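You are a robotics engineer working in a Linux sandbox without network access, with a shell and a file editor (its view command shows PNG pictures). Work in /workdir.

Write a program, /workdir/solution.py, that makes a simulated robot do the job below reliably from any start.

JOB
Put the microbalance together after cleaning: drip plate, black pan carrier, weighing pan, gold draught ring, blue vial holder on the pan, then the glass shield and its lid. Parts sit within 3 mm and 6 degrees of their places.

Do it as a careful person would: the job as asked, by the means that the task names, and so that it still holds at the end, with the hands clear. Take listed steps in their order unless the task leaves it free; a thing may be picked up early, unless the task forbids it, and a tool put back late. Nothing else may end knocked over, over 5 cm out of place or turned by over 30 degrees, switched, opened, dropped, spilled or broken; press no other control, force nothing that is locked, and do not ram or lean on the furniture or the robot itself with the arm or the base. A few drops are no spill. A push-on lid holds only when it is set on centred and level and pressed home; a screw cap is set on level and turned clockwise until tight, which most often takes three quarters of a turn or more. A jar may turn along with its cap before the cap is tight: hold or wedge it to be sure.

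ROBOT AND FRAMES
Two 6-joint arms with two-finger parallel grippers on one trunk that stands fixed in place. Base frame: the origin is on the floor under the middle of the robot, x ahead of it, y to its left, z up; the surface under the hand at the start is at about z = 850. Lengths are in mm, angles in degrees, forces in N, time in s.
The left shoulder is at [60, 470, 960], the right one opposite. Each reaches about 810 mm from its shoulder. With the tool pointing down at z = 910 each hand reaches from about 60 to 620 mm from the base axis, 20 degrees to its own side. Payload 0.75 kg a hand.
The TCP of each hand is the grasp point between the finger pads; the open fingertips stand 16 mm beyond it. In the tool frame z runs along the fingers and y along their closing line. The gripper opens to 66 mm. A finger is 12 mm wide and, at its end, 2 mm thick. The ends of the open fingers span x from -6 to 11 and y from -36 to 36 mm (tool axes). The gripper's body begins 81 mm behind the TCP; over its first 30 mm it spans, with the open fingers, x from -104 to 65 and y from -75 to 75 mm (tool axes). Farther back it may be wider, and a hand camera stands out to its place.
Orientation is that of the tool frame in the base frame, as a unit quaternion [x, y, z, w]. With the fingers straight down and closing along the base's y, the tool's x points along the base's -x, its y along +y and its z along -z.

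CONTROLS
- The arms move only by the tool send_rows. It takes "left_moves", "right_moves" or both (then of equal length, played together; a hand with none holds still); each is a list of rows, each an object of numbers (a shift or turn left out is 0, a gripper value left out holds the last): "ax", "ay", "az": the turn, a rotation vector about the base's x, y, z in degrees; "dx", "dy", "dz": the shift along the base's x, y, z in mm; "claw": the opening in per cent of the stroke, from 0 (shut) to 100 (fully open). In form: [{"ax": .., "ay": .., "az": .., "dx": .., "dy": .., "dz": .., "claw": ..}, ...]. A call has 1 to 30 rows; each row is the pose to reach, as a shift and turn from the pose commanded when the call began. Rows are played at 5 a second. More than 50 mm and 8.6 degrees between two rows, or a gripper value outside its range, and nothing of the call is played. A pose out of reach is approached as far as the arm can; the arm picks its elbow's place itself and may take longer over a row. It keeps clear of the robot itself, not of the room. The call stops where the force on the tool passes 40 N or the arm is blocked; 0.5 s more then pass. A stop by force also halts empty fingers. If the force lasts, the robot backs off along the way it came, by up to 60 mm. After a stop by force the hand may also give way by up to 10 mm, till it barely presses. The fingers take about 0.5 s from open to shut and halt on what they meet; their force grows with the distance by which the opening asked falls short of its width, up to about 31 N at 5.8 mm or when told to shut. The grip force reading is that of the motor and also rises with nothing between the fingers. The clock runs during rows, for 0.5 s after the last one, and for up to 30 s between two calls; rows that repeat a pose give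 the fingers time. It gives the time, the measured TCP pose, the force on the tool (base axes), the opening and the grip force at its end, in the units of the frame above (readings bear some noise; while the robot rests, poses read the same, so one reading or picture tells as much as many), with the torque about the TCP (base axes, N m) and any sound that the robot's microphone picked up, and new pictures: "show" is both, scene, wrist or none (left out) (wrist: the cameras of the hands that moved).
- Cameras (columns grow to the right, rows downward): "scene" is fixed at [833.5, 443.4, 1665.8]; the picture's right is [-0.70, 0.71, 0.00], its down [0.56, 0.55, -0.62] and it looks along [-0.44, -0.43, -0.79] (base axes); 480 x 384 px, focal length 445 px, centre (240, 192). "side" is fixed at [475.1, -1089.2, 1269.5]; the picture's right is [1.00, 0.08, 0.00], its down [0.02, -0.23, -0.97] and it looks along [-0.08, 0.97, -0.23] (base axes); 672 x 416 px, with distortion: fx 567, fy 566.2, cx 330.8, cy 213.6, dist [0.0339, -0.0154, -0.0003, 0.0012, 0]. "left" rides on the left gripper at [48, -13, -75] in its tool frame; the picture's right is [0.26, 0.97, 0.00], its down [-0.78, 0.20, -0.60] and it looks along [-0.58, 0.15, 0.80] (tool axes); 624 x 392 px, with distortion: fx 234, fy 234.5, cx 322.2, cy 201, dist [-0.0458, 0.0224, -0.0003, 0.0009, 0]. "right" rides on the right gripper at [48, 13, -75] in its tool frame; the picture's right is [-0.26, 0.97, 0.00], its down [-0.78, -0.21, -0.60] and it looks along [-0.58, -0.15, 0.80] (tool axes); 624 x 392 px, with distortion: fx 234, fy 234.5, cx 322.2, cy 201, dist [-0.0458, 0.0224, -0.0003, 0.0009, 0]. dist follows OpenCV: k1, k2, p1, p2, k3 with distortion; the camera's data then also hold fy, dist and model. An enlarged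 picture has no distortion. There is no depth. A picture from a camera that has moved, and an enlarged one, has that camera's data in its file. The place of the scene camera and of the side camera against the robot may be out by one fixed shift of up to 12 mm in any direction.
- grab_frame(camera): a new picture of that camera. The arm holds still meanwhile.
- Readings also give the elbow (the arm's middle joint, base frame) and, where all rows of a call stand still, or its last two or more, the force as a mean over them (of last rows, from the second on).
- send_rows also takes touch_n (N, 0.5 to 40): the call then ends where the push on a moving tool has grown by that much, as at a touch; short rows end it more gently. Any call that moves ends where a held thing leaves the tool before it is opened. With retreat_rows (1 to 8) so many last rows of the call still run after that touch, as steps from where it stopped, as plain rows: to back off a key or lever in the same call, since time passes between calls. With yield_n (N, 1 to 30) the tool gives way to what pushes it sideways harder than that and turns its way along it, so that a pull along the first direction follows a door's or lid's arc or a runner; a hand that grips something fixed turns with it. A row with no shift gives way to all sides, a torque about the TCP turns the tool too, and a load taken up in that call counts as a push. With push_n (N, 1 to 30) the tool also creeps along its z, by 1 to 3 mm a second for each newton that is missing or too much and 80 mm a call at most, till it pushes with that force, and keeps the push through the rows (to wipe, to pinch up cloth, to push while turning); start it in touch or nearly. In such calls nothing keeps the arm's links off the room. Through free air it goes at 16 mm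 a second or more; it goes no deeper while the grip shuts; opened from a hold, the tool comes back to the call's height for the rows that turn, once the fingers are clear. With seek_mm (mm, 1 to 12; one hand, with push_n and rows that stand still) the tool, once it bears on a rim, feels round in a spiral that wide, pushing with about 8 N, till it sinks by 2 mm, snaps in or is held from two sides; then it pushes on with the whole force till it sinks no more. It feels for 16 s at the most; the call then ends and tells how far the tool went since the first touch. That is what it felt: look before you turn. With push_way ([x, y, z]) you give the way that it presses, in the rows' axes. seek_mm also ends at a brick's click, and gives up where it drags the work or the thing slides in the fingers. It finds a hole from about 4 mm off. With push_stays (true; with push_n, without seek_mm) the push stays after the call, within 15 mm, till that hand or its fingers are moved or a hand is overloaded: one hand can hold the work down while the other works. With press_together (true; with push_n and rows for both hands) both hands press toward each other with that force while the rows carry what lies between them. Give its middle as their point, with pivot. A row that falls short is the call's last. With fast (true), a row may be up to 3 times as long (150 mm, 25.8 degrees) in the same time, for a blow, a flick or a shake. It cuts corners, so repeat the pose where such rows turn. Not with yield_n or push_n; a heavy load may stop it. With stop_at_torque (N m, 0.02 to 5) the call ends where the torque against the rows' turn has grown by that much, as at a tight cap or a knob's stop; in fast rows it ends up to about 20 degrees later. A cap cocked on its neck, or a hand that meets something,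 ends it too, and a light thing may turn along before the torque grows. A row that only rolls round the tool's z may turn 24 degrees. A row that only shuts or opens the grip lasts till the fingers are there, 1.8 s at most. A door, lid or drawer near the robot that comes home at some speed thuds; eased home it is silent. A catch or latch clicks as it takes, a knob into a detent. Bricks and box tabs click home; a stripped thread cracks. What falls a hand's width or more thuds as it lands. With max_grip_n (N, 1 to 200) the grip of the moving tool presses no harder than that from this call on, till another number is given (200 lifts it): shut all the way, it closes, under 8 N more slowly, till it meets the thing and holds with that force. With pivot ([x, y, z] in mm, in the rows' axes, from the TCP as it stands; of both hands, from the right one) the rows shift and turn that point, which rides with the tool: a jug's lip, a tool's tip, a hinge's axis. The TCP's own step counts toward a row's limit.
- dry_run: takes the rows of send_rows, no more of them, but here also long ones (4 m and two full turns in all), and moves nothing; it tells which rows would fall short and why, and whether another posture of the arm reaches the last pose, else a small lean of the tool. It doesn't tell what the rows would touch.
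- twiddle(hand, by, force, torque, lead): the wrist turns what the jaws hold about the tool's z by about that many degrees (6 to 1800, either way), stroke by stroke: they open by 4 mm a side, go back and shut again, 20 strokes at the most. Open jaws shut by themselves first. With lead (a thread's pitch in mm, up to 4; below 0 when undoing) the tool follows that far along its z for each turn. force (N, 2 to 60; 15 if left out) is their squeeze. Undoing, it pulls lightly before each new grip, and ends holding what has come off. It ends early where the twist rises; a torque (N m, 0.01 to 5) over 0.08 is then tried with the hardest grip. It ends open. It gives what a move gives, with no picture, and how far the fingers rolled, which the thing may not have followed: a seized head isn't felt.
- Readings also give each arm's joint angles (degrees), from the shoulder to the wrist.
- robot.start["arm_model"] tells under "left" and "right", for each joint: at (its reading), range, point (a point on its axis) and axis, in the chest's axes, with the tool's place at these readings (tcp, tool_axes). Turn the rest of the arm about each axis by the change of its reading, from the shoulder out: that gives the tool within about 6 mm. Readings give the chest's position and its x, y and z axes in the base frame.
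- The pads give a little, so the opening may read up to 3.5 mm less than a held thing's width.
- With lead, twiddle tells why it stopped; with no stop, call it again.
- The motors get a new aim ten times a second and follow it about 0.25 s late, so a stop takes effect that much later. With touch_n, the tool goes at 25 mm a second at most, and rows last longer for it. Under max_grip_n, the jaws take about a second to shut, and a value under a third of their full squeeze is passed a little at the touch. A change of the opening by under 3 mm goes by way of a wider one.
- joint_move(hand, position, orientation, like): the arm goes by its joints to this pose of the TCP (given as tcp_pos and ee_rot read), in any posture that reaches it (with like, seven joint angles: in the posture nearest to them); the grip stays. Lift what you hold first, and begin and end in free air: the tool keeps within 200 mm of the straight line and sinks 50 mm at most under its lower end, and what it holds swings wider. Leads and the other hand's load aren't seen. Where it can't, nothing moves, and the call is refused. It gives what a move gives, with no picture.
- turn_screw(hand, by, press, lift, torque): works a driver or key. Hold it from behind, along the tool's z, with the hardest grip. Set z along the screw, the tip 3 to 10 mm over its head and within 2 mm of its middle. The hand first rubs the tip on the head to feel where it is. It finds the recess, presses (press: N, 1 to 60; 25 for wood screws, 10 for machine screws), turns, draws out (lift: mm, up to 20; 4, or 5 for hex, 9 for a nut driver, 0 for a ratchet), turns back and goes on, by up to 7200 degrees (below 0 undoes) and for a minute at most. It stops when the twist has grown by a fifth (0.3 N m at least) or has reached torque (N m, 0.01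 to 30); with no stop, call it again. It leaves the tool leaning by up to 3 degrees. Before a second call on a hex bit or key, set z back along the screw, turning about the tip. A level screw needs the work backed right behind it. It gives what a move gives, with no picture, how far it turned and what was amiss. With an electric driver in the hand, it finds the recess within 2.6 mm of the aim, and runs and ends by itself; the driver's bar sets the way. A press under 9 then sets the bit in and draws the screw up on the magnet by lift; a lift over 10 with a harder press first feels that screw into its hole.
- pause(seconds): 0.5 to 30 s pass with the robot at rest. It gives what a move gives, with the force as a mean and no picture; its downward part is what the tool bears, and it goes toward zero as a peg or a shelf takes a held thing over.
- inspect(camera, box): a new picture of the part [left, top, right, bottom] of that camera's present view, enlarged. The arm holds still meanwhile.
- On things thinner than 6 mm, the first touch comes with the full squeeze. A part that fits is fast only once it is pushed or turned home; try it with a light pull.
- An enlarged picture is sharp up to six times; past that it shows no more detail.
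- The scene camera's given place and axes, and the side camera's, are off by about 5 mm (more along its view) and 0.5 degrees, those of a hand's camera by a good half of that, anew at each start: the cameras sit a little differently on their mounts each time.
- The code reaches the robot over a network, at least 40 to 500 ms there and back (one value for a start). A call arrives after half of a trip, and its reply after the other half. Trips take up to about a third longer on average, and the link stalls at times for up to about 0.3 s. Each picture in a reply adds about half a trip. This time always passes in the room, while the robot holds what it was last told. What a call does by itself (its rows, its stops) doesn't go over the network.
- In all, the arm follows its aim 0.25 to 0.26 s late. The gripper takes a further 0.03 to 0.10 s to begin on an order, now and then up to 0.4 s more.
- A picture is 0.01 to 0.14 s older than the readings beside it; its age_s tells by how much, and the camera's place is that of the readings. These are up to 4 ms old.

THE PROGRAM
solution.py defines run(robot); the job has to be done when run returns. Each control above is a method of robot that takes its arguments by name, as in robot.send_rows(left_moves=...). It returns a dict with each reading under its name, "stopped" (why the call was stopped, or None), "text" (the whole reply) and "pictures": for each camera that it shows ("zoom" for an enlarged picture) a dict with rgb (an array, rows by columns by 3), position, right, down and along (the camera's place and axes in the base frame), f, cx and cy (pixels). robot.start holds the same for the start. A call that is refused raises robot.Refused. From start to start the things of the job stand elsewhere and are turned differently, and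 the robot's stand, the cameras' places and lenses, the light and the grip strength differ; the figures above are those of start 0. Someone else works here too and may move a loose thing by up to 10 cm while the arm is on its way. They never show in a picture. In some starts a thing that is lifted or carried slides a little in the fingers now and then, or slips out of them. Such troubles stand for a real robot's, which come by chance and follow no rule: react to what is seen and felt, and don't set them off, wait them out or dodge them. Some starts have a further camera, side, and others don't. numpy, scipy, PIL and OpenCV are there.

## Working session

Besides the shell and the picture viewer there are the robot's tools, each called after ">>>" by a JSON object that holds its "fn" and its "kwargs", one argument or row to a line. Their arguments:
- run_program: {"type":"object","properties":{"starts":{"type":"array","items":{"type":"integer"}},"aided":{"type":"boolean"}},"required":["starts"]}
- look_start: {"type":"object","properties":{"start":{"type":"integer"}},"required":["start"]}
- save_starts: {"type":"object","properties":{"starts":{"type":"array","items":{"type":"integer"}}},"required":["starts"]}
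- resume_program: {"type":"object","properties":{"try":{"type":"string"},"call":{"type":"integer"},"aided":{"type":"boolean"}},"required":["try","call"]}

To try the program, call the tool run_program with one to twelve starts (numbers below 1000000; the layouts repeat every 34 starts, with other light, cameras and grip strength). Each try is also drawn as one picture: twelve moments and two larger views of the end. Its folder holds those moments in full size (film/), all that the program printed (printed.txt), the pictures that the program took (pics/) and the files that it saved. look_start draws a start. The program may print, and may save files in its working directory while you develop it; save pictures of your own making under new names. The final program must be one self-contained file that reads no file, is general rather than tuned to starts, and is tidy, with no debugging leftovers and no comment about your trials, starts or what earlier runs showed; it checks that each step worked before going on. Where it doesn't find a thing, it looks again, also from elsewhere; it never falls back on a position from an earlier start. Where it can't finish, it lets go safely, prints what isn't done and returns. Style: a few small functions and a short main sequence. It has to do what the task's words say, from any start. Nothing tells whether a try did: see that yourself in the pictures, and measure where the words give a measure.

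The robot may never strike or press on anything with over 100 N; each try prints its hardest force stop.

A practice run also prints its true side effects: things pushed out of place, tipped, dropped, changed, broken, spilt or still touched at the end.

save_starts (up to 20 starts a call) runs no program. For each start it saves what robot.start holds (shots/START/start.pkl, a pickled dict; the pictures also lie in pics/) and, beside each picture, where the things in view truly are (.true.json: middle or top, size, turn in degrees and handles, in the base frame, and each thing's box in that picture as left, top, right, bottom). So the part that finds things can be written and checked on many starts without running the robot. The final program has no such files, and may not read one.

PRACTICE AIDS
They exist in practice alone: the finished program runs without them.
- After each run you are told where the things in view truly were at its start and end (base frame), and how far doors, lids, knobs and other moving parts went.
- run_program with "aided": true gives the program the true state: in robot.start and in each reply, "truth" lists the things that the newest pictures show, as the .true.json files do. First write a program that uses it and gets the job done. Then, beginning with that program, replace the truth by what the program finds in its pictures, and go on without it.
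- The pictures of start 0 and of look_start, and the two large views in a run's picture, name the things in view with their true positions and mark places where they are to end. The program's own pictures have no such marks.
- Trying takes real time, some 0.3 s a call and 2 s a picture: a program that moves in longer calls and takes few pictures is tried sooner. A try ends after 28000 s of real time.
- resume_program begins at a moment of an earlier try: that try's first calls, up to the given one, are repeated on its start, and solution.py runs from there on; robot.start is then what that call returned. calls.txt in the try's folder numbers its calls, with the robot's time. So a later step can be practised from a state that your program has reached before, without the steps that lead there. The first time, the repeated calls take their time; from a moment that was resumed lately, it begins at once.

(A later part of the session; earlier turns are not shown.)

```bash
cd /workdir; python dev/digest.py 012 10 1 6 8 11 | cut -c1-330 | grep -E "==|<<" | head -40
```

```text
== 012_start1
[103] pan L20 P17.57 s1 P18.55 s6 G48.3 <<118 STOPPED stopped in row 8 (left hand): the held thing left the tool; the commanded pose is now the measured one>> <<118 TROUBLE a move was stopped: stopped in row 8 (left hand): the held thing left the tool; the commanded pose is >>
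[216] holder L20 <<218 MOVED vial holder [296.0, 41.0, 870.0] [394.0, 21.0, 870.0] 0>> P34.01 <<219 TROUBLE the vial holder is not where it was>>
== 012_start10
[12] plate R30 sight_hand2.60 P3.61 s1 P4.65 s3 G1.6 <<25 STOPPED stopped in row 16 (right hand): the held thing left the tool; the commanded pose is now the measured o>> <<25 TROUBLE a move was stopped: stopped in row 16 (right hand): the held thing left the tool; the commanded pose i>>
[34] plate R30 P6.68 s1 P7.69 s9 <<49 TROUBLE the right hand does not come to its goal>>
[57] plate R35 P9.67 s1 P10.74 s9 <<72 TROUBLE the right hand does not come to its goal>>
[80] plate R30 P12.69 s1 P13.69 s9 <<95 TROUBLE the right hand does not come to its goal>>
[103] plate R40 P15.66 s1 P16.73 s9 <<118 TROUBLE the right hand does not come to its goal>>
[126] plate R35 P18.68 s1 P19.73 s9 <<141 TROUBLE the right hand does not come to its goal>>
[149] plate R45 P21.69 s1 P22.75 s9 <<164 TROUBLE the right hand does not come to its goal>>
[172] plate R40 P24.68 s1 P25.74 s9 <<187 TROUBLE the right hand does not come to its goal>>
[195] plate R45 P27.68 s1 P28.76 s9 <<210 TROUBLE the right hand does not come to its goal>>
[218] plate R50 P30.67 s1 P31.74 s9 <<233 TROUBLE the right hand does not come to its goal>>
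[241] plate R45 P33.65 s1 P34.69 s9 <<256 TROUBLE the right hand does not come to its goal>>
[264] plate R40 P36.66 s1 P37.66 s9 <<279 TROUBLE the right hand does not come to its goal>>
== 012_start11
[12] plate R40 sight_hand2.63 <<16 MOVED drip plate [508.0, -99.0, 857.0] [478.0, -146.0, 857.0] 0>> P3.07x2 <<17 TROUBLE the drip plate is not where it was>>
[291] lid L35 P48.74 s1 P49.78 s4 G22.8 L50.57(1.9,2.7,182 l0 t35) s2 L51.63(-0.0,0.0,158 l0 t35) s3 L52.67(-0.4,-0.1,154 l0 t35) <<318 BLOCKED [-0.4 -0.1 9.1]>> s1 L53.65(-0.3,-0.5,160 l0 t35) s4 L54.67(0.3,0.3,145 l0 t35) R55.76 => True [0. 0.5 0.1] 0.1
== 012_start6
[12] plate R50 sight_hand2.54 P3.55 s1 P4.62 s3 <<23 MOVED drip plate [545.0, -98.0, 857.0] [543.0, -100.0, 859.0] 2>> G1.4 L5.53(-1.3,-3.6,104 l1 t50) s7 L6.52(-0.1,0.1,71 l2 t50) s5 L7.67(0.4,0.1,54 l2 t50) R8.70 => True [ 0.6 -0.2 -0. ] 0.0
[60] carrier L20 sight_hand10.60 P11.67 s1 P12.73 s3 G36.4 L13.62(-4.5,1.8,121 l1 t21) s3 L14.69(0.7,-0.5,94 l0 t22) s6 L15.69(0.3,-0.2,71 l0 t22) <<91 BLOCKED [ 0.3 -0.2 2.9]>> s1 L16.70(0.7,-0.7,92 l0 t21) s9 L17.69(0.3,-0.1,68 l0 t22) R18.71 => True [ 0.2 -0. -0. ] 0.1
[256] shield L30 P41.70 s1 P42.72 s5 G2.7 <<269 STOPPED stopped in row 9 (left hand): the held thing left the tool; the commanded pose is now the measured one>> <<269 TROUBLE a move was stopped: stopped in row 9 (left hand): the held thing left the tool; the commanded pose is >>
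== 012_start8
[12] plate L35 sight_hand2.53 P3.61 s1 P4.68 s3 G1.8 L5.69(-3.3,-7.8,113 l3 t35) s5 L6.72(-0.7,-2.1,70 l1 t35) s9 <<47 TROUBLE the left hand does not come to its goal>> s3 <<52 MOVED drip plate [268.0, -123.0, 861.0] [269.0, -126.0, 857.0] 0>> s2
[241] holder L35 <<244 MOVED vial holder [547.0, 74.0, 870.0] [473.0, 61.0, 870.0] 0>> P36.10x4 <<245 TROUBLE the vial holder is not where it was>>
[296] shield L20 P45.72 s1 P46.75 s5 G2.9 <<309 STOPPED stopped in row 10 (left hand): the held thing left the tool; the commanded pose is now the measured on>> <<309 TROUBLE a move was stopped: stopped in row 10 (left hand): the held thing left the tool; the commanded pose is>>
```

```bash
cd /workdir && awk '/STOPPED/{f=1} f' runs/012_start10/trace.txt | head -70 | cut -c1-200
```

```text
[25] STOPPED stopped in row 16 (right hand): the held thing left the tool; the commanded pose is now the measured one
[25] TROUBLE a move was stopped: stopped in row 16 (right hand): the held thing left the tool; the commanded pose is now the measured one
[26] travel right 0 70 26
[28]       joints [0 0 0 0 0 0] [-0.52, 1.25, 3.75, 1.06, -2.01, 0.5]
[28]     left [  0.3   3.1 -24.6]
[34]   search drip plate
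[34]     guess [ 507. -184.  850.] 0.72
[34] look5 update balance:0.56,0.57,0.59,0.63,0.67,0.61 shield:0.00,0.74,0.75,0.00,0.79,0.82 lid:0.00,0.60,0.61,0.27,0.78,0.61 ring:0.64,0.63,0.62,0.77,0.77,0.00 holder:0.64,0.65,0.66,0.70,0.73,0.00 c
[34] plan drip plate right cost 1.4 1.4 to [530.  -8. 902.] tilt 30 [ 23.9  38.1  83.   20.9  32.1 -35.5] [43.1 55.  42.2 -9.5 53.7 20.6]
[35] travel right 100 0 26
[37]       joints [ 0  1  1  1 -1 -1] [0.51, 2.99, -0.85, -0.46, 0.21, -0.08]
[37]     left [ -1.    3.9 -23. ]
[38]     guess [ 506.8 -185.   850. ] 0.68
[38] look6 sight_part plate:0.68 bias [1.5 3.8 0.3] [-0.5  0.7 -3.1]
[38]   shift [  3.2   8.6 -38.3] 2.4
[39]       joints [ 1  1 -1  1 -1 -1] [0.02, 3.05, -1.53, 0.06, 1.07, -0.48]
[39]     left [  0.7   1.8 -20.5]
[40]     guess [ 506.8 -184.9  850. ] 0.69
[40] look7 sight_part plate:0.69 bias [1.2 3.9 0.6] [-0.5  0.6 -3. ]
[40]   shift [  0.4   1.5 -24.5] 2.6
[41]       joints [ 0  1 -1  1  1 -1] [0.1, 2.86, -1.28, -0.63, 0.78, 0.49]
[41]     left [  0.4   0.8 -20.4]
[41]   shift [  0.4   0.8 -20.4] 2.4
[42]       joints [ 1  1 -1 -1  1  1] [-0.03, 2.77, -0.97, 0.34, 0.69, -0.25]
[42]     left [ -0.6   0.9 -20.7]
[42]   shift [ -0.6   0.9 -20.7] 2.4
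[43]       joints [-1  1 -1  1  1  0] [-0.04, 2.76, -0.81, 0.04, 0.3, -0.39]
[43]     left [  0.1   0.  -21.3]
[43]   shift [  0.1   0.  -21.3] 2.2
[44]       joints [-1  1 -1  0  1 -1] [0.0, 2.75, -0.74, 0.45, 0.07, -0.08]
[44]     left [  0.1   1.2 -21. ]
[44]   shift [  0.1   1.2 -21. ] 2.1
[45]       joints [ 0  1 -1  1  0  0] [-0.0, 2.71, -0.63, -0.42, 0.28, 0.48]
[45]     left [ -0.7  -0.9 -22.3]
[45]   shift [ -0.7  -0.9 -22.3] 2.4
[46]       joints [ 0  1 -1 -1  1  1] [0.02, 2.71, -0.64, 0.21, 0.17, -0.37]
[46]     left [ -0.6   0.6 -21.6]
[46]   shift [ -0.6   0.6 -21.6] 2.2
[47]       joints [ 0  1 -1  1  1 -1] [0.04, 2.62, -0.52, -0.76, -0.05, 0.81]
[47]     left [ -0.1  -1.3 -21.9]
[47]   shift [ -0.1  -1.3 -21.9] 2.3
[48]       joints [ 1  1 -1 -1  0  1] [0.04, 2.64, -0.55, -0.21, 0.16, 0.35]
[48]     left [ -1.   -0.2 -21.9]
[48]   shift [ -1.   -0.2 -21.9] 2.3
[49]       joints [ 1  1 -1 -1  1  1] [0.0, 2.62, -0.49, -0.03, 0.04, 0.01]
[49]     left [ -0.7  -0.3 -21.8]
[49] TROUBLE the right hand does not come to its goal
[49] travel right 100 0 25.4
[51]       joints [ 0 -1  1  0 -1  0] [-0.73, 0.57, 4.54, 1.49, -3.08, -0.06]
[51]     left [  1.    3.3 -25.9]
[57] look8 update balance:0.56,0.57,0.58,0.63,0.67,0.61 shield:0.00,0.74,0.75,0.00,0.79,0.82 lid:0.00,0.60,0.61,0.27,0.77,0.61 ring:0.64,0.63,0.62,0.77,0.77,0.00 holder:0.64,0.65,0.66,0.69,0.73,0.00 c
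[57] plan drip plate right cost 3.0 3.0 to [530.  -8. 902.] tilt 35 [ 20.4  41.2  79.9  39.2  37.4 -66.2] [40.  53.6 46.7  3.  44.1 -2.8]
[58] travel right 0 70 25.3
[60]       joints [ 0  1  1  1 -1 -1] [0.86, 2.75, -1.23, -1.58, 0.16, 1.12]
[60]     left [ -0.8   5.3 -20.4]
[61]     guess [ 506.6 -184.9  850. ] 0.67
[61] look9 sight_part plate:0.67 bias [-0.2  4.3  1.1] [-1.1  0.4 -3. ]
[61]   shift [  1.7   9.  -35.9] 2.4
[62]       joints [ 1  1 -1 -1 -1  0] [0.28, 2.8, -0.97, -1.22, 0.45, 0.66]
[62]     left [ -1.1   0.8 -22.5]
[63]     guess [ 506.7 -184.9  850. ] 0.74
[63] look10 sight_part plate:0.74 bias [-0.5  4.6  1.1] [-0.9  0.3 -3.1]
[63]   shift [ -0.9   0.6 -26.8] 2.8
[64]       joints [ 1  1 -1 -1  1  0] [0.1, 2.68, -0.81, -0.85, -0.08, 0.42]
[64]     left [  0.8  -0.6 -21.5]
[64]   shift [  0.8  -0.6 -21.5] 2.1
[65]       joints [ 1  1 -1 -1  0  1] [0.06, 2.54, -0.77, -1.01, -0.16, 0.65]
[65]     left [  1.2  -1.3 -20.5]
[65]   shift [  1.2  -1.3 -20.5] 2.0
[66]       joints [ 1  1 -1 -1 -1  1] [-0.01, 2.55, -0.68, -0.77, -0.03, 0.61]
```

```bash
cd /workdir && cat dev/rows.py; for s in 1 6 8; do echo == $s; grep -B4 -A14 STOPPED runs/012_start$s/trace.txt | grep -E "joints|grip|STOPPED|travel|guess" | cut -c1-130; done; python dev/rows.py 012_start10 23 28; python dev/rows.py 012_start1 116 120;  python dev/rows.py 012_start6 267 271; python dev/rows.py 012_start8 307 311
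```

```text
import pickle,sys,numpy as np
np.set_printoptions(suppress=True,precision=1,linewidth=200)
R=pickle.load(open(f'/workdir/runs/{sys.argv[1]}/rows.pkl','rb')); a,b=int(sys.argv[2]),int(sys.argv[3])
for n,kw,r in R:
    if a<=n<=b:
        k=[k for k in kw if 'moves' in k][0]; s=k.split('_')[0]
        print(n,s[0],len(kw[k]),np.array(list(kw[k][-1].values())),'t',r['time_s'],r[s+'_tcp_pos'],'F',r[s+'_wrist_force'],'w',r[s+'_gripper_width'],r[s+'_grip_force'],(r['stopped'] or '')[:30])
== 1
[116] grip weighing pan 48.3 [ 1.2 -0.3  9.8]
[117]       joints [ 0 -1 -1 -1  1  0] [-0.03, 0.25, -0.49, -0.03, 0.92, 0.22]
[117] travel left 100 0 26
[118] STOPPED stopped in row 8 (left hand): the held thing left the tool; the commanded pose is now the measured one
[119] travel left 0 0 26
[120]       joints [0 0 0 0 0 0] [0.83, 0.43, 1.59, -0.14, -0.19, 0.59]
[126]     guess [377. -18. 850.] 0.6
[127] travel left 0 0 26
[129]       joints [ 0  1  1  0 -1  0] [-0.28, 0.78, -0.87, 0.14, 0.86, -0.74]
[130]     guess [377.6 -20.1 850. ] 0.57
== 6
[267] grip glass shield 2.7 [-23.9 -38.9  86. ]
[268]       joints [ 0 -1 -1 -1  1  1] [0.05, -0.52, -0.02, -0.23, -0.18, 0.5]
[268] travel left 140 0 26
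[269] STOPPED stopped in row 9 (left hand): the held thing left the tool; the commanded pose is now the measured one
[270] travel left 0 0 26
[271]       joints [0 0 0 0 0 0] [0.29, 0.18, -0.09, -0.35, 0.48, 0.51]
[277]     guess [291. 190. 850.] 0.81
[278] travel left 0 0 26
[279]       joints [ 0  1  1 -1 -1  1] [-0.34, 0.42, -0.07, 0.18, 0.0, -0.17]
[280]     guess [291.8 189.5 850. ] 0.77
== 8
[307] grip glass shield 2.9 [11.8 45.5 85.5]
[308]       joints [ 0 -1 -1  1  1 -1] [-0.01, -0.14, -0.25, -0.1, 0.05, 0.25]
[308] travel left 200 0 26
[309] STOPPED stopped in row 10 (left hand): the held thing left the tool; the commanded pose is now the measured one
[310] travel left 0 0 26
[311]       joints [0 0 0 0 0 0] [-0.18, 0.73, -0.55, 0.33, 0.79, -0.5]
[317]     guess [363. 528. 850.] 0.82
[318] travel left 0 0 26
[319]       joints [ 0  1  1  0 -1  0] [0.09, 0.21, 0.05, -0.26, 0.04, 0.21]
[320]     guess [363.  527.1 850. ] 0.7
23 r 3 [0.] t 70.9 [521.3, -205.1, 874.2] F [4.8, 1.2, 1.5] w 1.6 33.1 
24 r 8 [ 2.7  1.  44.8  0.6 -1.4  0. ] t 73.2 [519.0, -205.7, 900.8] F [-0.9, -0.5, -6.9] w 1.6 33.0 
25 r 30 [-30.4 210.3  88.9   0.5   1.4   3. ] t 78.1 [524.9, -184.0, 990.3] F [11.3, 8.2, 1.5] w 0.0 25.4 stopped in row 16 (right hand)
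26 r 3 [15.2] t 79.5 [524.7, -185.1, 990.3] F [6.7, 3.3, -1.3] w 9.9 0.0 
27 r 30 [-346.7 -490.6   84.6    0.6   33.6 -111.1] t 87.2 [177.9, -677.0, 1094.8] F [3.3, -3.0, 0.7] w 9.9 0.0 
28 r 2 [0. 0. 0. 0. 0. 0.] t 88.3 [177.8, -676.9, 1094.8] F [2.0, -2.9, 0.6] w 9.9 0.0 
116 l 3 [0.] t 252.1 [378.9, -14.6, 870.8] F [4.4, -6.6, 5.2] w 48.3 28.3 
117 l 8 [ 1.1 -3.2 48.  -2.1 -1.1  0. ] t 254.6 [379.6, -15.2, 901.4] F [0.1, -0.1, -5.4] w 48.3 28.5 
118 l 30 [103.4 160.   58.4   4.5   3.8  18.5] t 257.9 [380.4, -17.0, 956.6] F [1.5, -3.1, 3.1] w 0.0 16.9 stopped in row 8 (left hand): 
119 l 3 [87.9] t 259.8 [380.2, -17.1, 955.9] F [-1.3, 3.8, 1.1] w 58.1 0.0 
120 l 30 [-83.9 487.  118.1   7.9  20.9  58.4] t 267.8 [299.9, 467.0, 1079.9] F [4.8, -0.7, 2.3] w 58.1 0.1 
267 l 3 [0.] t 445.3 [337.9, 258.8, 946.2] F [3.2, -0.6, 5.8] w 2.7 30.2 
268 l 8 [ 2.  -0.8 39.2 -1.  -1.1  0.4] t 447.5 [337.7, 259.3, 972.7] F [2.3, -0.7, -8.0] w 2.7 30.1 
269 l 30 [ 143.7 -177.7  138.8    1.4    1.4   -7.8] t 451.1 [337.6, 258.6, 1056.8] F [1.0, -1.1, 3.8] w 0.0 23.8 stopped in row 9 (left hand): 
270 l 3 [17.3] t 452.5 [337.5, 258.6, 1056.3] F [-0.5, -0.4, 2.1] w 10.9 0.1 
271 l 16 [-41.2 211.4  17.9   8.5  28.   27.5] t 457.3 [297.3, 470.0, 1070.0] F [2.5, -0.9, -0.5] w 10.9 0.1 
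307 l 3 [0.] t 683.8 [340.9, 451.3, 950.8] F [5.3, 2.0, 4.6] w 2.9 32.9 
308 l 8 [ 2.1  1.  37.4  0.  -1.2  0.3] t 686.4 [339.9, 451.6, 978.6] F [0.8, -0.1, -7.4] w 2.9 33.2 
309 l 30 [ 115.2 -111.7  217.8    0.1    1.9  -12.1] t 690.2 [341.0, 451.4, 1063.6] F [1.7, 1.4, 5.1] w 0.0 25.4 stopped in row 10 (left hand):
310 l 3 [17.3] t 691.9 [340.9, 451.7, 1062.5] F [2.8, 0.9, 3.3] w 11.2 0.1 
311 l 24 [-281.   254.9   11.4  -13.4   20.9   99.9] t 698.4 [60.4, 705.7, 1070.1] F [0.6, -0.5, -2.4] w 11.2 0.1 
```

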